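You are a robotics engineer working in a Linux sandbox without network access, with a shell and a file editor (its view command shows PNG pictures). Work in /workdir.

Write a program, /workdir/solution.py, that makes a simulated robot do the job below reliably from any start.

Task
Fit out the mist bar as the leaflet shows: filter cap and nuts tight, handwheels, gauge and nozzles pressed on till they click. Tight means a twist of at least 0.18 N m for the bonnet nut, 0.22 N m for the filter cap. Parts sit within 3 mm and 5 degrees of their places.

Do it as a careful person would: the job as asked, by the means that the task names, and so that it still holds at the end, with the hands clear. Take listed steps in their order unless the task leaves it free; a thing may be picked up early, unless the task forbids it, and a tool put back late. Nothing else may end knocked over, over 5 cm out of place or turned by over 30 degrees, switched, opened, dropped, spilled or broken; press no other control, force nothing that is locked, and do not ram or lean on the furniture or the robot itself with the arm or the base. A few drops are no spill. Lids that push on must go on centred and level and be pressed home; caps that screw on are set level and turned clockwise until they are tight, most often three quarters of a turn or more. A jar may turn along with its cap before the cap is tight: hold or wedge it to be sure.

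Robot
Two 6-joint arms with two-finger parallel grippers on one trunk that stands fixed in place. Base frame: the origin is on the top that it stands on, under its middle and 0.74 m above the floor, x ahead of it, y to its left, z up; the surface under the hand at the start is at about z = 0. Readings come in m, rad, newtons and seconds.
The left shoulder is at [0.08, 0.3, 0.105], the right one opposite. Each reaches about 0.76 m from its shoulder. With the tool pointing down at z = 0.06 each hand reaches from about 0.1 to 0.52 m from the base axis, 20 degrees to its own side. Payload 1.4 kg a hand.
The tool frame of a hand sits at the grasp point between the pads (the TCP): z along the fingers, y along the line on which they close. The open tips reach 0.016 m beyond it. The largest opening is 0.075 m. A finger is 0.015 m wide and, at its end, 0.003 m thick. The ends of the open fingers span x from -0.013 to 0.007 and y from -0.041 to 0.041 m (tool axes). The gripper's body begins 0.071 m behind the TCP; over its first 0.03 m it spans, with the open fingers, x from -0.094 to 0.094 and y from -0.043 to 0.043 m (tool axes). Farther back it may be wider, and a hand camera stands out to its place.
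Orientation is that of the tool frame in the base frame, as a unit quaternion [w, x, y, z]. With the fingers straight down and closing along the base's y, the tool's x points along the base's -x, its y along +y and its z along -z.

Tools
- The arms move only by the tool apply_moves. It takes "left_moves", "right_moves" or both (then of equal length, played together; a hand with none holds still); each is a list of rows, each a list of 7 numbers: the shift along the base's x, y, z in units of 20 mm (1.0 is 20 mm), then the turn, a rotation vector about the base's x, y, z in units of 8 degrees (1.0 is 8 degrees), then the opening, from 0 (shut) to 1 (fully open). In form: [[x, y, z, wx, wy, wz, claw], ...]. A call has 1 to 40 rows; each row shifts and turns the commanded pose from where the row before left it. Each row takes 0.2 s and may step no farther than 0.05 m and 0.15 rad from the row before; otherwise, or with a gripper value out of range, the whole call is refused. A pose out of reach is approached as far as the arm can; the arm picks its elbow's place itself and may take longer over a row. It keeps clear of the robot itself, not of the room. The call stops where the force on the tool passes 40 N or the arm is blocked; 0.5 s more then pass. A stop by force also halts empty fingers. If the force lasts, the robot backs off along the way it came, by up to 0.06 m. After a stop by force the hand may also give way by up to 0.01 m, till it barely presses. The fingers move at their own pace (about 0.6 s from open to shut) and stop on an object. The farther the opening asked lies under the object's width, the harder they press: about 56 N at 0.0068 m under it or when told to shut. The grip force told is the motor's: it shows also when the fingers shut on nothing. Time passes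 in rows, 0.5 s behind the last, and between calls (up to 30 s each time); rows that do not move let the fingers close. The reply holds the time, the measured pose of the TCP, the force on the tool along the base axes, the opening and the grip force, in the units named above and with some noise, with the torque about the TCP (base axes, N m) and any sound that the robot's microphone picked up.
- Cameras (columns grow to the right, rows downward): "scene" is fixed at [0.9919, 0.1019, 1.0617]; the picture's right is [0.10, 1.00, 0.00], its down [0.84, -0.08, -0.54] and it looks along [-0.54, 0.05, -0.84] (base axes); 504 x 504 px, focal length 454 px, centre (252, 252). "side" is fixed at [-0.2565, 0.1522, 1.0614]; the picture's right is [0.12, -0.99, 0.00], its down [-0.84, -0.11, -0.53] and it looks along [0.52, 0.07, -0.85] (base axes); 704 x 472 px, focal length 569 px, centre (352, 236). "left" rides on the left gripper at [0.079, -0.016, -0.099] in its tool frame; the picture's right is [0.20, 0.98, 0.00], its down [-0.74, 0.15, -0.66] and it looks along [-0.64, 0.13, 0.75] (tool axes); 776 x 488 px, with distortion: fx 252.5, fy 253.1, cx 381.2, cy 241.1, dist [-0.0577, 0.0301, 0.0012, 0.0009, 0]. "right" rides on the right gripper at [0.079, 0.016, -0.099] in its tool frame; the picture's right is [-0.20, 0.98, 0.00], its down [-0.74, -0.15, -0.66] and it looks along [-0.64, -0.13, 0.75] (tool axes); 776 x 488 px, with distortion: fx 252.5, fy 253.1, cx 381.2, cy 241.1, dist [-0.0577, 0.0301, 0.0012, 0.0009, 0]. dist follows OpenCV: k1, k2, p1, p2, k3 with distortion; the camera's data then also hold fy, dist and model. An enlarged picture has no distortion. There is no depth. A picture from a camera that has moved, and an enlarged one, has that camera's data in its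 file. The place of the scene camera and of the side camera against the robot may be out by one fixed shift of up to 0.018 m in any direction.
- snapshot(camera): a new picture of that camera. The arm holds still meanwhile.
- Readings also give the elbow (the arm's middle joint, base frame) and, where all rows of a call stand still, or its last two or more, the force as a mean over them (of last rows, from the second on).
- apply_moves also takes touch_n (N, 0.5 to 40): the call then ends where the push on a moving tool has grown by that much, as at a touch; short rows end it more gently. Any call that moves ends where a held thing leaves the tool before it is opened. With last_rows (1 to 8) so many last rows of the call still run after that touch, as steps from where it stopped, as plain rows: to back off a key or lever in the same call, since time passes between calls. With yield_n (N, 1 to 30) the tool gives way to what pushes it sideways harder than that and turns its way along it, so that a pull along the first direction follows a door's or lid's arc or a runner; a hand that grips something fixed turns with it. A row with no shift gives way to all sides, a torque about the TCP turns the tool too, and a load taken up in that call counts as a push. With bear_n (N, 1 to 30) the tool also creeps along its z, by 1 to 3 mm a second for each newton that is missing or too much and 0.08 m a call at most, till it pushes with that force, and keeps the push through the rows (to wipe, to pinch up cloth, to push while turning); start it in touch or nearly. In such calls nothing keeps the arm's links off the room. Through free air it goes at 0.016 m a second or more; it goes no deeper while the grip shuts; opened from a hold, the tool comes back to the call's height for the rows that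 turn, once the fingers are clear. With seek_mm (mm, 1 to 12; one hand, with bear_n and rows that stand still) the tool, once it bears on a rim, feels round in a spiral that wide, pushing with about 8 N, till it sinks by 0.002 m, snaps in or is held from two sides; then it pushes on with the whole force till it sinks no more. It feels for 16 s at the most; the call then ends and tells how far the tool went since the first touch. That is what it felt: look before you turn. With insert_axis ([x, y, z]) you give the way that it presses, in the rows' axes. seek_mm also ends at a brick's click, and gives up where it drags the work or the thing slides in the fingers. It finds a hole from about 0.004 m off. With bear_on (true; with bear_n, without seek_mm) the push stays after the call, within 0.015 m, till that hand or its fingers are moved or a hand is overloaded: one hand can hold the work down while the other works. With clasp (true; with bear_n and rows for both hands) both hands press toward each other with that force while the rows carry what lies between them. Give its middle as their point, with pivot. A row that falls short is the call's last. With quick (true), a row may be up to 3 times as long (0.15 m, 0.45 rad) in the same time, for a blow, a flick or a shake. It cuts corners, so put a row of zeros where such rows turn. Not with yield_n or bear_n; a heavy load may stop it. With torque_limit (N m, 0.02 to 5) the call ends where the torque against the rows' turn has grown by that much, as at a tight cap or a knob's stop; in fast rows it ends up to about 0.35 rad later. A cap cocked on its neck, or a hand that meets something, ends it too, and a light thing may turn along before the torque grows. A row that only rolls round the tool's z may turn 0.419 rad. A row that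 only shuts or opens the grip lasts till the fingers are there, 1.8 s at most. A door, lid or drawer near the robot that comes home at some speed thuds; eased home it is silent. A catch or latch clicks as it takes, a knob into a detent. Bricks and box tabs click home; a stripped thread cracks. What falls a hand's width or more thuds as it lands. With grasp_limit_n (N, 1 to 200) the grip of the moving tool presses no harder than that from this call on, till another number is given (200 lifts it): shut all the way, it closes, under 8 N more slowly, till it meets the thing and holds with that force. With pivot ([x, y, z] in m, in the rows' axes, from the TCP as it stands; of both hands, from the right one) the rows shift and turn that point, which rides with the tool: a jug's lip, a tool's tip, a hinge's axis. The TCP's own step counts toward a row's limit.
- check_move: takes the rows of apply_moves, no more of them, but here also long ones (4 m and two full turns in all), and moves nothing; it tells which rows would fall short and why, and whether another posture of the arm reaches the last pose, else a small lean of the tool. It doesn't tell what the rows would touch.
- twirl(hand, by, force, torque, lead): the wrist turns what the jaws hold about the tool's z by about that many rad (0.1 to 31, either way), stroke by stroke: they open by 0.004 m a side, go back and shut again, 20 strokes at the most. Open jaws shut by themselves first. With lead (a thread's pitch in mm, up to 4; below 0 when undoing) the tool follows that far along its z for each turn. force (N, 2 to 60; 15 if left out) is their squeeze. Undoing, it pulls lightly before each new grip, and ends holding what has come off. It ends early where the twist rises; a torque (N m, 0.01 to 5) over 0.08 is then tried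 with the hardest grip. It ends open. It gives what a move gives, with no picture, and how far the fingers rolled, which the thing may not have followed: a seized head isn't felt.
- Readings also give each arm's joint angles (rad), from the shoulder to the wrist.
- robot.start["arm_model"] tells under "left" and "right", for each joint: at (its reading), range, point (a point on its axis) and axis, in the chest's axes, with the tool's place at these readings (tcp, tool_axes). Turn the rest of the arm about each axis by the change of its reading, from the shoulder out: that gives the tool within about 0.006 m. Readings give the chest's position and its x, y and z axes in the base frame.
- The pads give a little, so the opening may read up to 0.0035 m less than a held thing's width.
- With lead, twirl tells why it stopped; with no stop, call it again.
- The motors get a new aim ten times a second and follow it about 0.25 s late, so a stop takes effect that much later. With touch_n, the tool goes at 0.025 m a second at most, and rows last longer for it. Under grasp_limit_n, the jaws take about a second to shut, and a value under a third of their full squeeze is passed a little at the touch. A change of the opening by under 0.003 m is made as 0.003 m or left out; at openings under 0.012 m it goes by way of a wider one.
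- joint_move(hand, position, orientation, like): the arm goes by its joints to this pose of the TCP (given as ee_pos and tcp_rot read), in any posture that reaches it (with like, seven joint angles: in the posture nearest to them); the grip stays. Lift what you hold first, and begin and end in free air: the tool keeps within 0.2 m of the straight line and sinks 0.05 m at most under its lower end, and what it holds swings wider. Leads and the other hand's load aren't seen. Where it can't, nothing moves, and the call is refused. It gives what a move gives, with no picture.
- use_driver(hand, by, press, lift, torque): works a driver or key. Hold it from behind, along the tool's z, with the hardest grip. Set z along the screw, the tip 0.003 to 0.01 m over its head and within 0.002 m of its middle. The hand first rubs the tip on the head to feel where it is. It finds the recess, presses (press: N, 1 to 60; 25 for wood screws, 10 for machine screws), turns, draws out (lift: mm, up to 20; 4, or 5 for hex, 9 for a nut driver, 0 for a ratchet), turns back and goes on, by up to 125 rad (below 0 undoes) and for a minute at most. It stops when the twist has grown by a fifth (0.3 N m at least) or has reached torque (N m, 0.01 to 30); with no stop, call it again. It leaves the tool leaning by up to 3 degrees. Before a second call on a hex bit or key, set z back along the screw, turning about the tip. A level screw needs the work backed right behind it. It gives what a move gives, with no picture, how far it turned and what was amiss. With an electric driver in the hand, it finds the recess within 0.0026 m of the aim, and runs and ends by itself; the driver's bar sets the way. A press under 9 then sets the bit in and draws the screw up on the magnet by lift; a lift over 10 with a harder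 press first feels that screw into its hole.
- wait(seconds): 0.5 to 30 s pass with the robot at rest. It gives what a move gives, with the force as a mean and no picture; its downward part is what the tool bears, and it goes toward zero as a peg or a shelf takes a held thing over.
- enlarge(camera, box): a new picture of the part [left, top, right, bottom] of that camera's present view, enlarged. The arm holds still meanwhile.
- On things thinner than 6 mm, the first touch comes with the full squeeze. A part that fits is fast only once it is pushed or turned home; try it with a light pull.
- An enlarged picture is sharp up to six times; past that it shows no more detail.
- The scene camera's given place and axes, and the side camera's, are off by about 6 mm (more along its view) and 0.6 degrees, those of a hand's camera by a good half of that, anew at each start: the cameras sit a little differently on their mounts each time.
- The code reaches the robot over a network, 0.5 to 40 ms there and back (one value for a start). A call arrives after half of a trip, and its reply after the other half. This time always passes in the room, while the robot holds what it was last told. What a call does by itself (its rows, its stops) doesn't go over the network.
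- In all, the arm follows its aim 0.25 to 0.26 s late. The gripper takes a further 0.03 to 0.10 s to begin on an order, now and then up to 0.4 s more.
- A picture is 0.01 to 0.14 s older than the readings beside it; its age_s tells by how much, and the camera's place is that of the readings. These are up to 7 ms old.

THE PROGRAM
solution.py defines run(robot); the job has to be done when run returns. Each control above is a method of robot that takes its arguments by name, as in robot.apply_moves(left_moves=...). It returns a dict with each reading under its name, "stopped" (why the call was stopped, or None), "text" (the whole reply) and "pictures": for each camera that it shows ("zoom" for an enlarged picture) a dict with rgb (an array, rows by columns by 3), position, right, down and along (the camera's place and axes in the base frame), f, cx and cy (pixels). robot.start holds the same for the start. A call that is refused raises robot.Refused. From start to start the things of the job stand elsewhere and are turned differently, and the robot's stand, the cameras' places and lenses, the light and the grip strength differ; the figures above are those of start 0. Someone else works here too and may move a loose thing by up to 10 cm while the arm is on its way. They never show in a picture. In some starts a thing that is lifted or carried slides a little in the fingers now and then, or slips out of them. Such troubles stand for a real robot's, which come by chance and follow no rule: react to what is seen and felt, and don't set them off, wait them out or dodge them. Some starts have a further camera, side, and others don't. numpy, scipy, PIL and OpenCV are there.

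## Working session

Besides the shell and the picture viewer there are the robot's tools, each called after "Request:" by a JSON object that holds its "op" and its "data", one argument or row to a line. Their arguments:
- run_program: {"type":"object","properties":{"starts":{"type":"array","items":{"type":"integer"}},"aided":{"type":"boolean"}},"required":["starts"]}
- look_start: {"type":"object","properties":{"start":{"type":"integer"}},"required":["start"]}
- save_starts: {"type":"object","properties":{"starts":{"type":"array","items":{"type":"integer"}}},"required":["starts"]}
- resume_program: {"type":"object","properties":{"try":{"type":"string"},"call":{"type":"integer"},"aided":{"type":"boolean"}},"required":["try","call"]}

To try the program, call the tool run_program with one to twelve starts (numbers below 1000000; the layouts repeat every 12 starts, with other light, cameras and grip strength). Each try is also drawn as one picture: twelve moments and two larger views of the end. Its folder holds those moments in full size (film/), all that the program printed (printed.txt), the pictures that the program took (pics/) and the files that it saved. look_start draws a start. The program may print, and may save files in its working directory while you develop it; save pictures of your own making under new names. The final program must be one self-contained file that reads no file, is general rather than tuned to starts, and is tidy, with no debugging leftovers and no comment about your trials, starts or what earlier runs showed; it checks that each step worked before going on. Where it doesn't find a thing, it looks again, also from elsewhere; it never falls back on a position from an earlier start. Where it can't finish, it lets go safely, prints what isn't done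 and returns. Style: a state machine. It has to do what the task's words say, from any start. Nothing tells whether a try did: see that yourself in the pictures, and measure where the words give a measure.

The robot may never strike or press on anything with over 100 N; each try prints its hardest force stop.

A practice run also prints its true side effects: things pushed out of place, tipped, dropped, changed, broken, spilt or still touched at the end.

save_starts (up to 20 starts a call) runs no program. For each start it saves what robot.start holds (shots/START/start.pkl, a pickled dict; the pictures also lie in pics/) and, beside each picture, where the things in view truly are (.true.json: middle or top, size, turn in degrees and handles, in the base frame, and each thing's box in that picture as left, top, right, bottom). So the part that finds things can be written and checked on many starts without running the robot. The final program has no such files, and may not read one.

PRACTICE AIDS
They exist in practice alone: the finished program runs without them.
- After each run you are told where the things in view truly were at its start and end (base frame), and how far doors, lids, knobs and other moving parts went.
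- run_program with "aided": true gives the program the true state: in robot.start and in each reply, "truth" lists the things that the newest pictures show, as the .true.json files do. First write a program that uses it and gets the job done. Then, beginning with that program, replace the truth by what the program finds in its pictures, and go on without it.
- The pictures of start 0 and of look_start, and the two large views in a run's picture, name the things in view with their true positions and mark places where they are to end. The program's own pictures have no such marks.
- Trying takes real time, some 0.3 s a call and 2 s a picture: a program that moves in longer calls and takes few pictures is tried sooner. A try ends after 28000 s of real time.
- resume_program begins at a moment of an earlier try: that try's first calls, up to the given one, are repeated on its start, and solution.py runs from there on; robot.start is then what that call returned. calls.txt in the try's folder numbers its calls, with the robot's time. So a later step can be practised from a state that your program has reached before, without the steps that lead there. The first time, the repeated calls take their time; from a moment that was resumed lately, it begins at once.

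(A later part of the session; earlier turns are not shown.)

```bash
cd /workdir && cat src/a_geom.py src/b_solids.py src/c_models.py
```

```text
import copy
import functools
import itertools
import math

import cv2
import numpy as np
from scipy.spatial import ConvexHull
from scipy.spatial.transform import Rotation

MM = 1e-3
DEG = math.pi / 180
UP = np.array([0.0, 0.0, 1.0])


# ---------------------------------------------------------------- geometry

def rot_x(a):
    c, s = math.cos(a), math.sin(a)
    return np.array([[1, 0, 0], [0, c, -s], [0, s, c]])


def rot_y(a):
    c, s = math.cos(a), math.sin(a)
    return np.array([[c, 0, s], [0, 1, 0], [-s, 0, c]])


def rot_z(a):
    c, s = math.cos(a), math.sin(a)
    return np.array([[c, -s, 0], [s, c, 0], [0, 0, 1]])


def rot_vec(v):
    return cv2.Rodrigues(np.asarray(v, float))[0]


def frame(rot=None, at=(0, 0, 0)):
    pose = np.eye(4)
    pose[:3, 3] = at
    if rot is not None:
        pose[:3, :3] = rot
    return pose


def inverse(pose):
    return frame(pose[:3, :3].T, -pose[:3, :3].T @ pose[:3, 3])


def carry(pose, points):
    return np.asarray(points) @ pose[:3, :3].T + pose[:3, 3]


def shifted(pose, by):
    return frame(pose[:3, :3], pose[:3, 3] + by)


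def step_between(a, b):
    """The shift and the turn (in outer axes, about a's origin) that take pose a to pose b."""
    return np.r_[b[:3, 3] - a[:3, 3], Rotation.from_matrix(b[:3, :3] @ a[:3, :3].T).as_rotvec()]


def stepped(pose, step):
    return frame(rot_vec(step[3:]) @ pose[:3, :3], pose[:3, 3] + step[:3])


def norm(v):
    return float(np.linalg.norm(v))


def unit(v):
    return np.asarray(v, float) / max(norm(v), 1e-12)


def angle_between(a, b):
    return math.acos(np.clip(unit(a) @ unit(b), -1, 1))


def turn_onto(a, b):
    """The least rotation that takes direction a to direction b."""
    axis = np.cross(a, b)
    if norm(axis) < 1e-9:
        axis = np.cross(a, [0.3, 0.5, 0.8])
    return rot_vec(unit(axis) * angle_between(a, b))


def wrap(a):
    return (a + math.pi) % (2 * math.pi) - math.pi


# ---------------------------------------------------------------- solids

HUES = ("table", "dark", "grey", "white", "red", "orange", "yellow", "wood", "green", "blue")
COLOURS = {  # each paint's usual colour, and the hues that it may show
    "table": ((145, 180, 150), "table"), "plate": ((170, 175, 185), "white grey dark"), "grey": ((100, 108, 120), "grey dark"),
    "bore": ((48, 50, 60), "dark grey"), "black": ((48, 52, 53), "dark"), "black top": ((78, 78, 86), "dark grey"),
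    "rubber": ((25, 25, 28), "dark grey"), "finger": ((62, 64, 68), " ".join(HUES)), "white": ((220, 224, 230), "white grey"),
    "paper": ((225, 225, 220), "white grey dark red blue orange"), "steel": ((185, 185, 182), "white grey dark"),
    "mesh": ((125, 132, 138), "grey white dark"), "chrome": ((115, 135, 115), "table grey dark white"),
    "wood": ((205, 165, 120), "wood"), "wood side": ((125, 100, 65), "wood dark yellow"),
    "hose": ((45, 85, 60), "dark table green"), "green": ((60, 170, 110), "green"), "green side": ((25, 95, 55), "green dark"),
    "red": ((220, 65, 65), "red"), "red side": ((140, 45, 35), "red orange"),
    "blue": ((50, 105, 220), "blue"), "blue bore": ((25, 60, 140), "blue dark"),
    "orange": ((228, 120, 50), "orange wood"), "orange bore": ((150, 60, 15), "orange dark"),
    "brass": ((175, 135, 20), "yellow"), "brass bore": ((85, 70, 15), "yellow dark"), "yellow": ((205, 180, 45), "yellow"),
    "unknown": ((0, 0, 0), " ".join(HUES)),
}
PAINT = {name: i for i, name in enumerate(COLOURS)}
PALETTE = np.array([colour for colour, _ in COLOURS.values()], float)
LIKENESS = np.array([[1 if hue in hues.split() else -1 if hue == "table" else -0.6 for hue in HUES] for _, hues in COLOURS.values()])


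class Lathe:
    """A turned shape. Its outline (radius and height in mm, paint of the face that begins there)
    runs outward along the bottom, up the side and inward along the top."""

    def __init__(self, outline, pose=None):
        self.pose = np.eye(4) if pose is None else pose
        self.rz = np.array([p[:2] for p in outline], float) * MM
        paints = itertools.accumulate((p[2:] for p in outline[:-1]), lambda last, new: new or last)
        self.paint = np.array([PAINT[p[0]] for p in paints])
        low, high = self.rz[:, 1].min(), self.rz[:, 1].max()
        self.middle = np.array([0, 0, (low + high) / 2])
        self.reach = float(np.hypot(self.rz[:, 0], self.rz[:, 1] - self.middle[2]).max())
        self.drums = []
        for (r0, z0), (r1, z1) in zip(self.rz, self.rz[1:]):
            if z1 > z0 and z1 > (self.drums[-1][2] if self.drums else low):
                if self.drums and abs(max(r0, r1) - self.drums[-1][0]) < 1.6 * MM:
                    self.drums[-1] = (max(r0, r1, self.drums[-1][0]), self.drums[-1][1], z1)
                else:
                    self.drums.append((max(r0, r1), z0, z1))

    def moved(self, pose):
        twin = copy.copy(self)
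        twin.pose = pose
        return twin

    def hit(self, eye, rays):
        """How far each ray from the eye runs to the surface, and the paint there."""
        (r0, z0), (dr, dz) = self.rz[:-1].T, np.diff(self.rz, axis=0).T
        flat = np.abs(dz) < 1e-9
        slope = dr / np.where(flat, 1, dz)
        rise = np.where(np.abs(rays[:, 2:]) < 1e-9, 1e-9, rays[:, 2:])
        spread, lean, out = (rays[:, :2] ** 2).sum(1)[:, None], (rays[:, :2] @ eye[:2])[:, None], eye[:2] @ eye[:2]
        r_eye = r0 + slope * (eye[2] - z0)
        a, b = spread - (slope * rise) ** 2, lean - r_eye * slope * rise
        root = b * b - a * (out - r_eye ** 2)
        run = (-b - np.sign(dz) * np.sqrt(np.maximum(root, 0))) / np.where(np.abs(a) < 1e-12, 1e-12, a)
        run = np.where(flat, (z0 - eye[2]) / rise, run)
        radius = np.sqrt(np.maximum(out + 2 * lean * run + spread * run * run, 0))
        along = np.where(flat, (radius - r0) / np.where(flat, dr, 1), (eye[2] + run * rise - z0) / np.where(flat, 1, dz))
        run = np.where((flat | (root > 0)) & (along >= 0) & (along <= 1) & (run > 0), run, np.inf)
        return run.min(1), self.paint[run.argmin(1)]

    def contours(self, eye):
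        """Points and tangents along every rim and every side of the outline seen from the eye."""
        rims = self.rz[self.rz[:, 0] > 0]
        turn = (np.arange(48) + 0.5) * (2 * math.pi / 48)
        c, s = np.cos(turn), np.sin(turn)
        points = np.stack(np.broadcast_arrays(rims[:, :1] * c, rims[:, :1] * s, rims[:, 1:]), -1).reshape(-1, 3)
        tangents = np.stack(np.broadcast_arrays(-rims[:, :1] * s, rims[:, :1] * c, 0), -1).reshape(-1, 3) * (2 * math.pi / 48)
        start, span = self.rz[:-1], np.diff(self.rz, axis=0)
        start, span = start[span[:, 1] > 1.2 * MM], span[span[:, 1] > 1.2 * MM]
        cosine = (start[:, 0] + span[:, 0] / span[:, 1] * (eye[2] - start[:, 1])) / max(norm(eye[:2]), 1e-9)
        turn = math.atan2(eye[1], eye[0]) + np.arccos(np.clip(cosine, -1, 1))[:, None] * [1, -1]
        way = np.stack([np.cos(turn), np.sin(turn), np.ones_like(turn)], -1)
        start, span = way * start[:, None, [0, 0, 1]], way * span[:, None, [0, 0, 1]]
        part = (np.arange(12) + 0.5)[:, None] / 12
        points = np.r_[points, (start[:, :, None] + span[:, :, None] * part).reshape(-1, 3)]
        return points, np.r_[tangents, np.repeat(span.reshape(-1, 3), 12, 0) / 12]

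    def skin(self, spacing):
        """Patches of the outer faces: place, normal times area, and paint."""
        for start, span, paint in zip(self.rz, np.diff(self.rz, axis=0), self.paint):
            bands = math.ceil(norm(span) / spacing) if span[1] >= 0 and norm(span) > 1.2 * MM else 0
            for band in range(bands):
                r, z = start + span * (band + 0.5) / bands
                count = max(6, round(2 * math.pi * r / spacing))
                for turn in (np.arange(count) + band / 2) * 2 * math.pi / count:
                    way = np.array([math.cos(turn), math.sin(turn), 1])
                    yield *way * [r, r, z], *way * [span[1], span[1], -span[0]] * (2 * math.pi * r / count / bands), paint


class Hull:
    """A convex block, given by its corners in mm."""

    def __init__(self, corners, paint, pose=None):
        self.pose = np.eye(4) if pose is None else pose
        self.corners = np.array(corners, float) * MM
        self.paint = PAINT[paint]
        hull = ConvexHull(self.corners)
        self.planes = np.unique(hull.equations.round(7), axis=0)
        self.edges = np.array([np.delete(hull.simplices[i], k) for i, others in enumerate(hull.neighbors)
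                               for k, j in enumerate(others) if i < j and hull.equations[i, :3] @ hull.equations[j, :3] < 0.99])
        self.middle = (self.corners.min(0) + self.corners.max(0)) / 2
        self.reach = float(np.linalg.norm(self.corners - self.middle, axis=1).max())

    def hit(self, eye, rays):
        facing = rays @ self.planes[:, :3].T
        facing = np.where(np.abs(facing) < 1e-12, 1e-12, facing)
        run = -(self.planes[:, :3] @ eye + self.planes[:, 3]) / facing
        enter, leave = np.where(facing < 0, run, 0).max(1), np.where(facing > 0, run, np.inf).min(1)
        return np.where((enter < leave) & (enter > 0), enter, np.inf), np.full(len(rays), self.paint)

    def contours(self, eye):
        start, span = self.corners[self.edges[:, 0]], np.diff(self.corners[self.edges], axis=1)[:, 0]
        part = (np.arange(96) + 0.5)[:, None] / 96
        return (start[:, None] + span[:, None] * part).reshape(-1, 3), np.repeat(span, 96, 0) / 96

    def skin(self, spacing):
        low, size = self.corners.min(0), np.ptp(self.corners, axis=0)
        counts = np.ceil(size / spacing).astype(int)
        for axis, side in itertools.product(range(3), (0, 1)):
            normal = np.eye(3)[axis] * (2 * side - 1) * np.prod(np.delete(size / counts, axis))
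            for share in itertools.product(*([side] if i == axis else (np.arange(n) + 0.5) / n for i, n in enumerate(counts))):
                yield *(low + size * share), *normal, self.paint


class Body:
    """Solids that move as one, and their pose in the base frame."""

    def __init__(self, solids, pose):
        self.solids, self.pose = solids, pose


class Skin:
    """The patches of some solids."""

    def __init__(self, solids, spacing):
        rows = []
        for solid in solids:
            patches = np.array(list(solid.skin(spacing)))
            rows.append(np.c_[carry(solid.pose, patches[:, :3]), patches[:, 3:6] @ solid.pose[:3, :3].T, patches[:, 6]])
        rows = np.concatenate(rows)
        self.points, self.faces, self.paint = rows[:, :3], rows[:, 3:6], rows[:, 6].astype(int)


def block(x, y, z, paint):
    return Hull(list(itertools.product(x, y, z)), paint)


def rod(radius, start, end, paint):
    start, end = np.array(start, float), np.array(end, float)
    length = norm(end - start)
    outline = [(0, 0, paint), (radius, 0), (radius, length), (0, length)]
    return Lathe(outline, frame(turn_onto(UP, end - start), start * MM))


def at_mm(x, y, z=0.0):
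    return frame(None, np.array([x, y, z]) * MM)


# ---------------------------------------------------------------- the things of the job (sizes in mm)

class Kind:
    """A kind of loose thing: its shape, how many there are, the hue by which it is spotted and half the width of
    that spot, and the poses in which it rests on a level top."""

    def __init__(self, name, solids, count, hue, spot, rests, spacing):
        self.name, self.solids, self.count, self.rests = name, solids, count, rests
        self.hue, self.spot = HUES.index(hue), spot * MM
        self.skin = Skin(solids, spacing * MM)
        self.middle = (self.skin.points.min(0) + self.skin.points.max(0)) / 2
        self.reach = float(np.linalg.norm(self.skin.points - self.middle, axis=1).max())


class PartKind(Kind):
    """A turned part. `holds` are the round stretches (radius, from, to) by which it is gripped, and `lying` the tilt
    of its axis and the height of its foot when it is on its side."""

    def __init__(self, name, outline, count, hue, spot, holds, lying, stands=True):
        shape = Lathe(outline)
        self.radius, self.height = shape.rz.max(0)
        self.holds = np.array(holds) * MM
        rests = [np.eye(4), frame(rot_x(math.pi), (0, 0, self.height))] if stands else []
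        rests.append(frame(rot_y(lying[0] * DEG), (0, 0, lying[1] * MM)))
        super().__init__(name, [shape], count, hue, spot, rests, 1.6 + self.radius / MM / 6)


def nozzle(colour):
    outline = [(0, 0, "black"), (4, 0), (5, 1), (5, 14), (8, 14), (8, 18), (5.9, 20), (5.9, 59.7, colour), (10, 59.7),
               (10, 72.5), (5, 78), (2.6, 78, "brass"), (1.6, 80), (0, 80)]
    return PartKind(colour + " nozzle", outline, 2, colour, 8, [(5.9, 21, 59), (10, 59.7, 72.5)], (87.4, 7.3), stands=False)


SCREEN = PartKind("filter screen", [
    (0, 0, "yellow"), (15, 0), (15.4, 0.5), (15.4, 6.8), (14.6, 6.8, "mesh"), (14.6, 55.3, "yellow"), (15.4, 55.3), (15.4, 61.5),
    (15, 62), (11.3, 62, "brass bore"), (11.3, 55, "bore"), (11.3, 20), (0, 20)], 1, "yellow", 4, [(15.3, 0, 62)], (90, 15.4))
RING = PartKind("sealing ring", [
    (22, 0, "green side"), (26.7, 0), (27.4, 0.7), (27.4, 5.3, "green"), (26.7, 6), (22.7, 6), (22, 5.3, "green side"), (22, 0)],
    1, "green", 3, [(27.4, 0, 6)], (90, 27.4))
CAP = PartKind("filter cap", [
    (22, 0, "black"), (27.2, 0), (27.2, 29), (26.7, 29), (26.7, 33.3, "black top"), (25.5, 34.8), (0, 34.8)],
    1, "dark", 22, [(27.2, 0, 33)], (90, 27.2))
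CARTRIDGE = PartKind("cartridge", [
    (0, 0, "steel"), (7, 0), (8, 1), (8, 6.3, "rubber"), (8, 8.2, "steel"), (8, 18.2, "rubber"), (8, 20.1, "steel"), (8, 25.6, "brass"),
    (11.3, 25.6), (11.3, 28.7), (5.9, 28.7), (5.9, 56.7), (4.6, 58), (0, 58)], 4, "yellow", 7, [(5.9, 29, 57), (8, 1, 25)], (82.6, 7.9))
NUT = PartKind("bonnet nut", [
    (13, 0, "black"), (18.2, 0), (18.2, 11), (17.8, 11), (17.8, 14.8, "black top"), (6.6, 15.1, "black"), (6.6, 12), (13, 12), (13, 0)],
    4, "dark", 10, [(18.1, 0, 15)], (90, 18.1))
WHEEL = PartKind("handwheel", [
    (6, 0, "red side"), (19, 0), (18.9, 12.4, "red"), (8, 14.7, "white"), (0, 14.7)], 4, "red", 7, [(19, 0, 12.4)], (90, 19))
GAUGE = PartKind("gauge", [
    (0, 0, "brass"), (3.8, 0), (4.8, 1), (4.8, 15.4), (7.9, 15.4), (7.9, 29.4, "chrome"), (20.8, 29.4), (20.8, 45.3, "grey"),
    (18.5, 46.7, "white"), (0, 46.7)], 1, "white", 9, [(20.8, 29.4, 45.3)], (90, 20.8))
BLUE, ORANGE = nozzle("blue"), nozzle("orange")

FILTER_AT, GAUGE_AT = (-135, 0), (-67, 0)
VALVES_AT = [(70 * i, 0) for i in range(4)]
NOZZLES_AT = [((70 * i, 66), kind) for i, kind in enumerate((BLUE, ORANGE, ORANGE, BLUE))]


class Seat:
    """Where a part goes: its place on the bar, the heights of its foot at which it clears what stands there, enters
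    and is home, and whether it is laid in, pressed or screwed (with the twist that makes it tight)."""

    def __init__(self, kind, at, over, entry, home, fixing, twist=0.0):
        self.kind, self.pose, self.fixing, self.twist = kind, at_mm(*at, home), fixing, twist
        self.over, self.entry, self.home = over * MM, entry * MM, home * MM


STEPS = [[Seat(SCREEN, FILTER_AT, 84, 84, 40, "lay")], [Seat(RING, FILTER_AT, 102, 84, 64.5, "lay")],
         [Seat(CAP, FILTER_AT, 102, 84, 70.5, "screw", 0.22)], [Seat(CARTRIDGE, at, 64, 64, 40.5, "lay") for at in VALVES_AT],
         [Seat(NUT, at, 98.5, 86.5, 55, "screw", 0.18) for at in VALVES_AT], [Seat(WHEEL, at, 98.5, 98.5, 88.5, "press") for at in VALVES_AT],
         [Seat(GAUGE, GAUGE_AT, 54, 54, 38.6, "press")], [Seat(kind, at, 48, 48, 34, "press") for at, kind in NOZZLES_AT]]


def post(at, body, shoulder_z, neck, top, bore, depth, paint="grey"):
    inner = "bore" if paint == "grey" else paint + " bore"
    return Lathe([(0, 9.6, "grey"), (body, 9.6), (body, shoulder_z - 0.6), (body - 0.6, shoulder_z), (neck, shoulder_z + 0.01, paint),
                  (neck, top - 0.6), (neck - 0.6, top), (bore + 1.3, top), (bore, top - 1.3, inner), (bore, top - depth),
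                  (0, top - depth)], at_mm(*at))


BAR = [block((-179.5, 249.5), (-40, 94), (0, 9.6), "plate"), rod(11.3, (-135, 0, 22.1), (235, 0, 22.1), "grey"),
       post(FILTER_AT, 27.7, 64.5, 21.5, 84, 16.3, 45), post(GAUGE_AT, 12.7, 39, 11, 54, 5.3, 14, "brass"),
       *(post(at, 16.7, 50.5, 12.4, 64, 8.4, 20) for at in VALVES_AT),
       *(post(at, 11.7, 32, 11, 48, 5.3, 14, kind.name.split()[0]) for at, kind in NOZZLES_AT),
       *(rod(7.3, (x, 10, 20.3), (x, 66, 20.3), "grey") for x, _ in VALVES_AT)]
HOSE = [rod(9, a, b, "hose") for a, b in itertools.pairwise(
    [(-135, 20, 22), (-137, 65, 21), (-152, 100, 15), (-196, 155, 9), (-215, 220, 9), (-222, 340, 9)])]
WALL = [block((-900, 1000), (480, 560), (0, 900), "unknown")]
BAR_SKIN = Skin(BAR, 14 * MM)
SHEET = Hull(list(itertools.product((-208, 208), (0, 4), (0, 298))), "paper", frame(rot_x(-30.2 * DEG), (0, 0, 7 * MM)))
EASEL = [block((-205, 205), (10, 200), (-10, 100), "unknown")]
LEAFLET = Kind("leaflet", [SHEET], 1, "white", 25, [np.eye(4)], 18)
BIG_RACK = Kind("big rack", [block((-94, 94), (-55, 55), (0, 24), "wood")], 1, "wood", 22, [np.eye(4)], 9)
PEG = Lathe([(0, 20, "wood side"), (25, 20), (25, 28), (18.8, 28), (18.8, 33, "wood"), (17.8, 34), (0, 34)], at_mm(30, 0))
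SMALL_RACK = Kind("ring rack", [block((-70, 70), (-31, 31), (0, 20), "wood"), PEG], 1, "wood", 18, [np.eye(4)], 7)
FIXTURES = (LEAFLET, BIG_RACK, SMALL_RACK)
PARTS = (WHEEL, BLUE, ORANGE, SCREEN, CARTRIDGE, GAUGE, RING, CAP, NUT)

STAND = [rod(54, (0, 0, 0), (0, 0, 60), "unknown"), rod(40, (0, 0, 60), (0, 0, 110), "unknown"), rod(22, (0, 0, 110), (0, 0, 1000), "unknown")]
ARM_FOOT = [block((-37, 37), (-101, 101), (0, 20), "unknown"), rod(40, (0, 0, 20), (0, 0, 105), "unknown")]
LIMBS = ((1, [rod(46, (0, 0, -35), (0, 0, 300), "unknown")]), (2, [rod(42, (-55, 0, -20), (-60, 0, 280), "unknown")]))
WRIST = [rod(60, (-35, 0, -260), (-35, 0, -70), "unknown"), rod(18, (0, 0, -115), (100, 0, -108), "unknown")]

FINGER_CUTS = ((14.2, 5.6, -6.5, -0.1, 2.9), (-12.6, 5.7, -29.6, 0.7, 7.7), (-56, 6.1, -66.9, 3.5, 25.6))
FINGERS = [(side, [(x, side * y, z) for z, front, back, inner, outer in FINGER_CUTS[k:k + 2] for x in (front, back) for y in (inner, outer)])
           for side in (1, -1) for k in (0, 1)]
PALM = [block((-97, 10), (-70, 70), (-95, -55), "unknown"), block((-97, 0), (-50, 50), (-150, -95), "unknown")]


def fingers(gap):
    return [Hull(corners, "finger", frame(None, (0, side * gap / 2, 0))) for side, corners in FINGERS]
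```

```bash
cd /workdir && cat src/d_view.py src/e_kin.py src/f_room.py
```

```text
# ---------------------------------------------------------------- pictures

class View:
    """An undistorted picture and the pose of the camera that took it."""

    def __init__(self, picture, pose):
        self.picture = picture
        self.height, self.width = picture["rgb"].shape[:2]
        self.f, self.centre = picture["f"], np.array([picture["cx"], picture["cy"]]) - 0.5
        self.pose = pose

    def rgb(self):
        return self.picture["rgb"].astype(np.float32)

    def project(self, points):
        local = carry(inverse(self.pose), np.atleast_2d(points))
        return local[:, :2] / np.maximum(local[:, 2:], 1e-3) * self.f + self.centre, local[:, 2]

    def rays(self, pixels):
        local = np.c_[(np.atleast_2d(pixels) - self.centre) / self.f, np.ones(len(np.atleast_2d(pixels)))]
        return local / np.linalg.norm(local, axis=1)[:, None] @ self.pose[:3, :3].T

    def on_level(self, pixels, height):
        rays = self.rays(pixels)
        return self.pose[:3, 3] + rays * ((height - self.pose[2, 3]) / np.minimum(rays[:, 2], -1e-3))[:, None]

    def shows(self, pixels, rim=3):
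        return ((pixels > rim) & (pixels < np.array([self.width, self.height]) - 1 - rim)).all(-1)

    def read(self, pixels, image=None):
        grid = pixels.reshape(len(pixels), -1, 2).astype(np.float32)
        found = cv2.remap(self.rgb if image is None else image, grid, None, cv2.INTER_LINEAR, borderMode=cv2.BORDER_REPLICATE)
        return found.reshape(*pixels.shape[:-1], -1)

    def cast(self, pixels, bodies):
        """Distance, paint and number of the body that each pixel should show (-1 for the table)."""
        rays, eye = self.rays(pixels), self.pose[:3, 3]
        run = np.where(rays[:, 2] < -0.02, -eye[2] / np.minimum(rays[:, 2], -0.02), 9.0)
        paint, owner = np.where(run < 9, PAINT["table"], PAINT["unknown"]), np.full(len(rays), -1)
        for number, body in enumerate(bodies):
            for solid in body.solids:
                pose = body.pose @ solid.pose
                toward = carry(pose, solid.middle) - eye
                near = np.flatnonzero(rays @ toward >= math.sqrt(max(toward @ toward - solid.reach ** 2, 0)) - (norm(toward) < solid.reach))
                if len(near):
                    far, painted = solid.hit((eye - pose[:3, 3]) @ pose[:3, :3], rays[near] @ pose[:3, :3])
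                    first = far < run[near] + 8 * MM * (owner[near] < 0)
                    near = near[first]
                    run[near], paint[near], owner[near] = far[first], painted[first], number
        return run, paint, owner


def hues_of(rgb):
    """The hue of each pixel, once the table's colour has been brought to its usual one."""
    r, g, b = np.moveaxis(rgb, -1, 0)
    table = (g > 1.05 * r) & (g > 1.05 * b) & (b > 0.6 * g) & (g > 70)
    tone = np.median(rgb[table][::7], 0) if table.mean() > 0.04 else np.array([143, 168, 134])
    h, s, v = np.moveaxis(cv2.cvtColor((rgb * ([152, 180, 143] / tone)).astype(np.float32), cv2.COLOR_RGB2HSV), -1, 0)
    rules = [("green", (h > 105) & (h < 175) & (s > 0.36) & (v > 40)), ("table", (h > 72) & (h < 160) & (s > 0.1) & (v > 60)),
             ("blue", (h > 200) & (h < 245) & (s > 0.42) & (v > 70)), ("red", ((h > 340) | (h < 11)) & (s > 0.35) & (v > 60)),
             ("orange", (h < 32) & (s > 0.55) & (v > 60)), ("yellow", (h < 72) & (s > 0.55) & (v > 50)),
             ("wood", (h < 50) & (s > 0.25) & (v > 70)), ("yellow", (h < 72) & (s > 0.3) & (v > 70)), ("dark", v < 115), ("grey", v < 185)]
    return np.select([rule for _, rule in rules], [HUES.index(hue) for hue, _ in rules], HUES.index("white"))


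class Backdrop:
    """The hues of a view beside what the bodies known so far should show there."""

    GRAIN = 3

    def __init__(self, view, bodies):
        self.view, self.hues = view, hues_of(view.rgb)
        columns, rows = (np.arange(-(-size // self.GRAIN)) * self.GRAIN + 1.0 for size in (view.width, view.height))
        self.pixels = np.stack(np.meshgrid(columns, rows), -1)
        self.far, self.paint, _ = (a.reshape(self.pixels.shape[:2]) for a in view.cast(self.pixels.reshape(-1, 2), bodies))

    def add(self, body, kind):
        (middle,), (depth,) = self.view.project(carry(body.pose, kind.middle))
        size = 2.5 * kind.reach * self.view.f / max(depth - kind.reach, 1e-3)
        near = np.nonzero((np.abs(self.pixels - middle) < size).all(-1))
        if len(near[0]):
            far, paint, owner = self.view.cast(self.pixels[near], [body])
            first = (owner == 0) & (far < self.far[near] + 5 * MM)
            near = tuple(index[first] for index in near)
            self.far[near], self.paint[near] = far[first], paint[first]

    def rate(self, skin, poses):
        """For each pose of a skin: how much better it would explain the picture (as an area), how well its hues agree
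        (up to 1), and which share of it is in sight."""
        eye = self.view.pose[:3, 3]
        local = np.einsum("nji,nj->ni", poses[:, :3, :3], eye - poses[:, :3, 3])
        far = np.linalg.norm(local[:, None] - skin.points, axis=-1)
        area = np.maximum(local @ skin.faces.T - (skin.points * skin.faces).sum(1), 0) / far
        points = skin.points @ np.swapaxes(poses[:, :3, :3], 1, 2) + poses[:, None, :3, 3]
        pixels, depth = self.view.project(points.reshape(-1, 3))
        shown = (self.view.shows(pixels, 0) & (depth > 0.02)).reshape(area.shape)
        u, v = np.moveaxis(np.where(shown[..., None], pixels.reshape(*area.shape, 2) + 0.5, 0).astype(int), -1, 0)
        cell, hues = (v // self.GRAIN, u // self.GRAIN), self.hues[v, u]
        seen = area * (shown & (far < self.far[cell] + 8 * MM))
        agree = (seen * LIKENESS[skin.paint, hues]).sum(1)
        gain = (agree - (seen * LIKENESS[self.paint[cell], hues]).sum(1)) / 2
        return gain, agree / (seen.sum(1) + 1e-12), seen.sum(1) / (area.sum(1) + 1e-12)

    def area(self, skin, pose):
        toward = unit((self.view.pose[:3, 3] - carry(pose, skin.points[0])) @ pose[:3, :3])
        return np.maximum(skin.faces @ toward, 0).sum()

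    def slide(self, skin, pose, reach, turn=0.0, about=(0, 0, 0)):
        """Slides and turns a pose on its level to where it explains the picture best."""
        moves = np.array(list(itertools.product((0, -1, 1, -2, 2), (0, -1, 1, -2, 2), (0, -1, 1) if turn else (0,)))) / [2, 2, 1]
        for share in (1, 0.5, 0.25, 0.12):
            rots, pivot = turns(2, moves[:, 2] * turn * share), carry(pose, about)
            poses = frames(rots, pivot - rots @ pivot + moves * [1, 1, 0] * reach * share) @ pose
            pose = poses[np.argmax(self.rate(skin, poses)[0])]
        return pose

    def spots(self, hue, least):
        """The pixel, the half width and the place of each unexplained spot of a hue that is at least that wide."""
        strange = (LIKENESS[self.paint, hue] < 0).astype(np.uint8)
        strange = cv2.erode(strange, np.ones((2, 2), np.uint8)).repeat(self.GRAIN, 0).repeat(self.GRAIN, 1)
        mask = ((self.hues == hue) & strange[:self.view.height, :self.view.width]).astype(np.uint8)
        inside = cv2.distanceTransform(cv2.morphologyEx(mask, cv2.MORPH_CLOSE, np.ones((3, 3), np.uint8)), cv2.DIST_L2, 3)
        count, labels, boxes, _ = cv2.connectedComponentsWithStats((inside > 1).astype(np.uint8))
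        for label in range(1, count):
            left, top, width, height = boxes[label, :4]
            box = np.s_[top:top + height, left:left + width]
            v, u = np.add(np.unravel_index(np.argmax(inside[box] * (labels[box] == label)), (height, width)), (top, left))
            far = self.far[v // self.GRAIN, u // self.GRAIN]
            place = self.view.pose[:3, 3] + self.view.rays([u, v])[0] * far
            size = inside[v, u] * self.view.project(place)[1][0] / self.view.f
            if size > least and far < 0.75:
                yield np.array([u, v], float), size, place


class Outline:
    """The edges that a body should show in a view: where they are and how the colour changes across them."""

    def __init__(self, view, body, others, spacing=5.0):
        points, tangents = contours_of(body, view.pose[:3, 3])
        pixels, depth = view.project(points)
        along = view.project(points + tangents * 0.1)[0] - pixels
        length = np.maximum(np.linalg.norm(along, axis=1), 1e-9)
        stride = np.clip(np.round(spacing / (10 * length)), 1, 6).astype(int)
        index = np.flatnonzero(view.shows(pixels) & (depth > 0.02) & (np.arange(len(points)) % stride == 0))
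        across = along[index, ::-1] * [1, -1] / length[index, None]
        run, paint, owner = view.cast(np.r_[pixels[index] - 0.7 * across, pixels[index] + 0.7 * across], [body] + others)
        run, paint, owner = run.reshape(2, -1), paint.reshape(2, -1), owner.reshape(2, -1)
        far = np.linalg.norm(points[index] - view.pose[:3, 3], axis=1)
        slack = 1.5 * MM + 3 * far / view.f
        seen = (owner == 0).any(0) & ((run > far - slack - 4 * MM * (owner == 0)) | (owner < 0)).all(0)
        change = PALETTE[paint[1]] - PALETTE[paint[0]]
        keep = seen & (np.linalg.norm(change, axis=1) > 35) & (paint != PAINT["unknown"]).all(0)
        self.index, self.across, self.change, self.paint = index[keep], across[keep], change[keep], paint[:, keep]
        self.points, self.pixels = points[self.index], pixels[self.index]
        self.weight = np.minimum(10 * length[self.index] * stride[self.index] / spacing, 1.0)

    def response(self, before, after):
        """How well a step between two colours agrees with the change expected at each point (0 to 1)."""
        shape = (len(self.change),) + (1,) * (before.ndim - 2) + (3,)
        expected = self.change.reshape(shape)
        size = np.linalg.norm(expected, axis=-1)
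        step = after - before
        agree = np.maximum((step * expected).sum(-1) / size, 0)
        return agree ** 3 / np.maximum((step * step).sum(-1), 1) / size

    def best_shift(self, view, reach):
        """The shift in the picture, within a reach in pixels, at which the outline as a whole fits best."""
        step = max(1.0, reach / 12)
        image = cv2.GaussianBlur(view.rgb, (0, 0), 0.7 * step)
        span = np.arange(-12, 13) * step
        shifts = np.stack(np.meshgrid(span, span), -1).reshape(-1, 2)
        shifts = shifts[np.linalg.norm(shifts, axis=1) <= reach]
        at, across = self.pixels[:, None] + shifts, self.across[:, None] * (1 + step)
        fit = np.minimum(self.response(view.read(at - across, image), view.read(at + across, image)), 0.6)
        return shifts[np.argmax(self.weight @ fit * (1 - 0.15 * (shifts ** 2).sum(1) / reach ** 2))]

    def search(self, view, reach):
        """How far across the outline the picture's edge lies at each point, and how clear it is."""
        span = np.arange(-math.ceil(reach) - 2, math.ceil(reach) + 3)
        at = self.pixels[:, None] + self.across[:, None] * span[:, None]
        side = self.across[:, None, ::-1] * [1, -1]
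        line = (view.read(at) + view.read(at + side) + view.read(at - side)) / 3
        fit = self.response(line[:, :-2], line[:, 2:])
        inner = fit[:, 1:-1]
        peaks = np.where((inner >= fit[:, :-2]) & (inner > fit[:, 2:]), np.minimum(inner, 0.5), 0)
        best = np.argmax(peaks * np.exp(-0.5 * (span[2:-2] / reach) ** 2), axis=1)
        rows = np.arange(len(best))
        a, b, c = fit[rows, best], fit[rows, best + 1], fit[rows, best + 2]
        offset = span[2:-2][best] + np.clip(0.5 * (a - c) / np.minimum(a - 2 * b + c, -1e-6), -0.5, 0.5)
        return offset, np.clip((peaks[rows, best] - 0.06) / 0.14, 0, 1)


def contours_of(body, eye):
    points, tangents = [], []
    for solid in body.solids:
        pose = body.pose @ solid.pose
        p, t = solid.contours((eye - pose[:3, 3]) @ pose[:3, :3])
        points.append(carry(pose, p))
        tangents.append(t @ pose[:3, :3].T)
    return np.concatenate(points), np.concatenate(tangents)


class Fit:
    """Moves a body till its outline lies on the picture's edges. `doubt` is the covariance of its
    pose beforehand (shift, then turn about its origin). Gives the pose, the share of the outline
    that was found (`match`) and what the picture alone tells about the pose (`knowledge`, an
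    information matrix, and `evidence`, its product with the step from the pose beforehand)."""

    def __init__(self, view, body, others, doubt, reach, guess=None):
        self.pose, self.match, self.points, self.knowledge = body.pose, 0.0, 0, np.zeros((6, 6))
        self.evidence = np.zeros(6)
        moving, firmness = Body(body.solids, body.pose if guess is None else guess), np.linalg.inv(doubt)
        outline = Outline(view, moving, others)
        if len(outline.index) < 8:
            return
        scale = view.f / np.median(view.project(outline.points)[1])
        pixels = max(reach * scale, 2.0)
        if pixels > 5:
            offset = outline.across @ outline.best_shift(view, pixels)
            self.solve(view, moving, body.pose, firmness, outline, offset, outline.weight, 2.0)
            pixels = max(pixels / 2.5, 4.0)
        for size in (pixels, pixels * 0.7, max(pixels * 0.4, 2.5), 2.5, 2.0):
            outline = Outline(view, moving, others)
            if len(outline.index) < 8:
                return
            offset, clear = outline.search(view, size)
            left = self.solve(view, moving, body.pose, firmness, outline, offset, clear * outline.weight, max(size / 3, 0.7))
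        good = clear * (np.abs(left) < max(1.2, 0.5 * MM * scale))
        self.pose, self.points = moving.pose, float(outline.weight @ good)
        self.match = self.points / outline.weight.sum()
        self.outline, self.left, self.clear = outline, left, clear

    def solve(self, view, moving, start, firmness, outline, offset, weight, spread):
        pixels, depth = view.project(outline.points)
        pull = np.c_[outline.across, -((pixels - view.centre) * outline.across).sum(1) / view.f]
        pull = pull * (view.f / depth)[:, None] @ view.pose[:3, :3].T
        slope = np.c_[pull, np.cross(outline.points - moving.pose[:3, 3], pull)]
        done, step = step_between(start, moving.pose), np.zeros(6)
        trust = weight / max(1.0, math.sqrt(weight.sum() / 20)) / max(spread, 0.15 * MM * view.f / np.median(depth)) ** 2
        for _ in range(5):
            robust = trust / (1 + ((offset - slope @ step) / spread) ** 2) ** 1.5
            self.knowledge = slope.T @ (slope * robust[:, None])
            step = np.linalg.solve(self.knowledge + firmness, slope.T @ (robust * offset) - firmness @ done)
        self.evidence = (self.knowledge + firmness) @ (done + step)
        moving.pose = stepped(moving.pose, step)
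        return offset - slope @ step


def doubt_of(shift, turn):
    return np.diag(np.r_[np.broadcast_to(shift, 3), np.broadcast_to(turn, 3)] ** 2)


def doubt_about(axes, body, shift, turn):
    """The doubt of a body's pose that may shift along the axes of some frame and turn about them."""
    rot = axes[:3, :3]
    spread = np.block([[rot, np.cross(rot.T, body[:3, 3] - axes[:3, 3]).T], [np.zeros((3, 3)), rot]])
    return spread @ doubt_of(shift, turn) @ spread.T


# ---------------------------------------------------------------- the arm's build

SIDES = {"left": 1.0, "right": -1.0}
LINKS = np.array([[0.06, 0.3, 0.105], [0.02, 0, 0], [0, 0, 0.264], [-0.06, 0, 0.245], [0, 0, 0.0741], [0, 0, 0]])
AXES = (2, 1, 1, 1, 0, 2)
TCP = np.array([0.044, 0, 0.1661])
MASSES = (None, (1.47, (0, 0, 0.13)), (0.98, (-0.05, 0, 0.12)), (0.47, (0, 0, 0.05)), (0.4, (0, 0, 0)), (0.8, (0.009, 0, 0.066)))
LOWEST = np.array([-2.55, -1.5, 0.42, -1.49, -1.49, -2.0])
HIGHEST = np.array([2.55, 2.0, 3.0, 1.49, 1.49, 2.0])


def turns(axis, angles):
    """Rotations about one of the three axes, for an array of angles."""
    angles = np.asarray(angles, float)
    rot = np.zeros(angles.shape + (3, 3))
    i, j = (axis + 1) % 3, (axis + 2) % 3
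    rot[..., axis, axis] = 1
    rot[..., i, i] = rot[..., j, j] = np.cos(angles)
    rot[..., j, i] = np.sin(angles)
    rot[..., i, j] = -rot[..., j, i]
    return rot


def frames(rots, ats):
    poses = np.zeros(np.broadcast_shapes(np.shape(rots)[:-2], np.shape(ats)[:-1]) + (4, 4))
    poses[..., :3, :3], poses[..., :3, 3], poses[..., 3, 3] = rots, ats, 1
    return poses


def shoulder(side):
    return LINKS[0] * [1, SIDES[side], 1]


def link_poses(side, joints):
    """The poses of the six links and of the tool, for one set of joint angles or many."""
    poses = [frames(turns(2, joints[..., 0]), shoulder(side))]
    for i in range(1, 6):
        poses.append(poses[-1] @ frames(turns(AXES[i], joints[..., i]), LINKS[i]))
    return poses + [poses[-1] @ frame(None, TCP)]


def tool_pose(side, joints):
    return link_poses(side, joints)[-1]


def jacobian(side, joints):
    poses = link_poses(side, joints)
    axes = np.array([pose[:3, axis] for pose, axis in zip(poses, AXES)])
    return np.c_[np.cross(axes, [poses[-1][:3, 3] - pose[:3, 3] for pose in poses[:6]]), axes].T


def gravity(side, joints):
    """The torque that the arm's own weight puts on each joint."""
    poses, torques, weight, moment = link_poses(side, joints), np.zeros(6), 0.0, np.zeros(3)
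    for i in range(5, 0, -1):
        weight, moment = weight + 9.81 * MASSES[i][0], moment + 9.81 * MASSES[i][0] * carry(poses[i], MASSES[i][1])
        torques[i] = np.cross(UP, moment - weight * poses[i][:3, 3]) @ poses[i][:3, AXES[i]]
    return torques


def solve_joints(side, poses):
    """The joint angles for tool poses, and how far inside the joints' ranges they are (below 0: out of reach)."""
    rot = poses[..., :3, :3]
    wrist = poses[..., :3, 3] - rot @ TCP - shoulder(side)
    swing = np.arctan2(wrist[..., 1], wrist[..., 0])
    rest = turns(2, -swing) @ rot
    pitch = np.arctan2(rest[..., 0, 2], rest[..., 2, 2]) % (2 * math.pi)
    out = np.hypot(wrist[..., 0], wrist[..., 1]) - LINKS[1, 0] - LINKS[4, 2] * np.sin(pitch)
    up = wrist[..., 2] - LINKS[4, 2] * np.cos(pitch)
    upper, fore = LINKS[2, 2], norm(LINKS[3])
    cosine = (out * out + up * up - upper ** 2 - fore ** 2) / (2 * upper * fore)
    bend = np.arccos(np.clip(cosine, -1, 1))
    lift = np.arctan2(out, up) - np.arctan2(fore * np.sin(bend), upper + fore * np.cos(bend))
    elbow = bend + math.atan2(-LINKS[3, 0], LINKS[3, 2])
    joints = np.stack([swing, lift, elbow, pitch - lift - elbow, np.arcsin(np.clip(-rest[..., 1, 2], -1, 1)),
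                       np.arctan2(rest[..., 1, 0], rest[..., 1, 1])], -1)
    return joints, np.minimum(joints - LOWEST, HIGHEST - joints).min(-1) - np.maximum(np.abs(cosine) - 1, 0)


# ---------------------------------------------------------------- clearance

def balls_along(start, end, radius, last=None):
    """Balls (middle and radius, from mm) that fill a rod or a cone."""
    last = radius if last is None else last
    count = 1 + math.ceil(norm(np.subtract(end, start)) / max(0.55 * (radius + last), 3.5))
    return np.linspace([*start, radius], [*end, last], count) * MM


FINGER_BALLS = np.concatenate([
    balls_along((6.5, 1.5, 14.5), (6.5, 2.5, -5), 1.6, 2.6), balls_along((0, 1.5, 14.5), (-3, 2.5, -5), 1.6, 2.6),
    balls_along((-6.5, 1.5, 14.5), (-23, 2.5, -5), 1.6, 2.6), balls_along((5, 4, -10), (4, 6, -25), 4, 6),
    balls_along((-25, 4, -10), (-36, 6, -25), 4, 6), balls_along((-10, 4, -10), (-16, 6, -25), 4, 6),
    balls_along((2, 9, -35), (0, 15, -54), 9, 14), balls_along((-44, 8, -36), (-88, 8, -60), 8, 7),
    balls_along((-25, 15, -52), (-60, 15, -56), 14, 12), balls_along((6, 27, -60), (-88, 22, -61), 6)])
PALM_BALLS = np.concatenate([
    *(balls_along((x, -34, -80), (x, 34, -80), 14) for x in (-6, -32, -58, -81)),
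    balls_along((-44, 0, -105), (-44, 0, -150), 31), balls_along((-80, 0, -100), (-80, 0, -106), 17)])
CAMERA_BALLS = np.concatenate([balls_along((-5, 4, -119), (72, 15, -112), 7), [[0.086, 0.017, -0.108, 0.016]]])
ARM_BALLS = ((1, balls_along((0, 0, 60), (0, 0, 264), 42)), (2, balls_along((-55, 0, 30), (-60, 0, 245), 36)),
             (3, balls_along((0, 0, 0), (0, 0, 74), 40)))


def hand_balls(side, gap):
    finger = FINGER_BALLS + [0, gap / 2, 0, 0]
    return np.r_[finger, finger * [1, -1, 1, 1], PALM_BALLS, CAMERA_BALLS * [1, -SIDES[side], 1, 1]]


def part_balls(kind):
    """Balls that roughly fill a part."""
    balls = []
    for radius, low, high in kind.solids[0].drums:
        size = np.clip((high - low) / 2, 3 * MM, radius)
        turn = np.arange(10) * math.pi / 5 if radius - size > 1.5 * MM else np.zeros(1)
        for z in np.linspace(min(low + size, (low + high) / 2), max(high - size, (low + high) / 2), math.ceil((high - low) / size / 1.5)):
            out = (radius - size) * (len(turn) > 1)
            balls += [(out * math.cos(a), out * math.sin(a), z, radius - out) for a in turn]
    return np.array(balls)


def placed(poses, balls):
    """Balls carried to each of the poses."""
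    middles = balls[:, :3] @ np.swapaxes(poses[..., :3, :3], -1, -2) + poses[..., None, :3, 3]
    return np.concatenate([middles, np.broadcast_to(balls[:, 3:], middles.shape[:-1] + (1,))], -1)


def arm_balls(side, joints, tool_balls):
    poses = link_poses(side, joints)
    return np.concatenate([placed(poses[-1], tool_balls)] + [placed(poses[i], balls) for i, balls in ARM_BALLS], -2)


class Obstacle:
    """A box (three half sizes) or a drum about its z (radius and half height), with a margin for doubt."""

    def __init__(self, pose, half, margin=0.0):
        self.pose, self.half, self.margin = pose, np.array(half, float), margin
        self.extent = np.abs(pose[:3, :3]) @ self.half[[0, -2, -1]] + margin

    def distance(self, points):
        local = (points - self.pose[:3, 3]) @ self.pose[:3, :3]
        if len(self.half) == 2:
            local = np.c_[np.hypot(local[:, 0], local[:, 1]), local[:, 2]]
        over = np.abs(local) - self.half
        return np.linalg.norm(np.maximum(over, 0), axis=1) + np.minimum(over.max(1), 0) - self.margin


def obstacles_of(body, margin=0.0):
    found = []
    for solid in body.solids:
        pose = body.pose @ solid.pose
        if isinstance(solid, Hull):
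            found.append(Obstacle(pose @ frame(None, solid.middle), np.ptp(solid.corners, axis=0) / 2, margin))
        else:
            found += [Obstacle(pose @ frame(None, (0, 0, (low + high) / 2)), (radius, (high - low) / 2), margin)
                      for radius, low, high in solid.drums]
    return found


def clearance(balls, obstacles, most=0.03):
    """The least distance between each set of balls and the obstacles, up to `most`."""
    flat = balls.reshape(-1, 4)
    least = np.full(len(flat), most)
    low, high = (flat[:, :3] - flat[:, 3:] - most).T.copy(), (flat[:, :3] + flat[:, 3:] + most).T.copy()
    lowest, highest = low.min(1), high.max(1)
    for obstacle in obstacles:
        a, b = obstacle.pose[:3, 3] - obstacle.extent, obstacle.pose[:3, 3] + obstacle.extent
        if (b < lowest).any() or (a > highest).any():
            continue
        near = np.flatnonzero((low[0] < b[0]) & (high[0] > a[0]) & (low[1] < b[1]) & (high[1] > a[1]) & (low[2] < b[2]))
        if len(near):
            least[near] = np.minimum(least[near], obstacle.distance(flat[near, :3]) - flat[near, 3])
    return least.reshape(balls.shape[:-1]).min(-1)


def height_over_table(balls):
    return (balls[..., 2] - balls[..., 3]).min(-1)
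```

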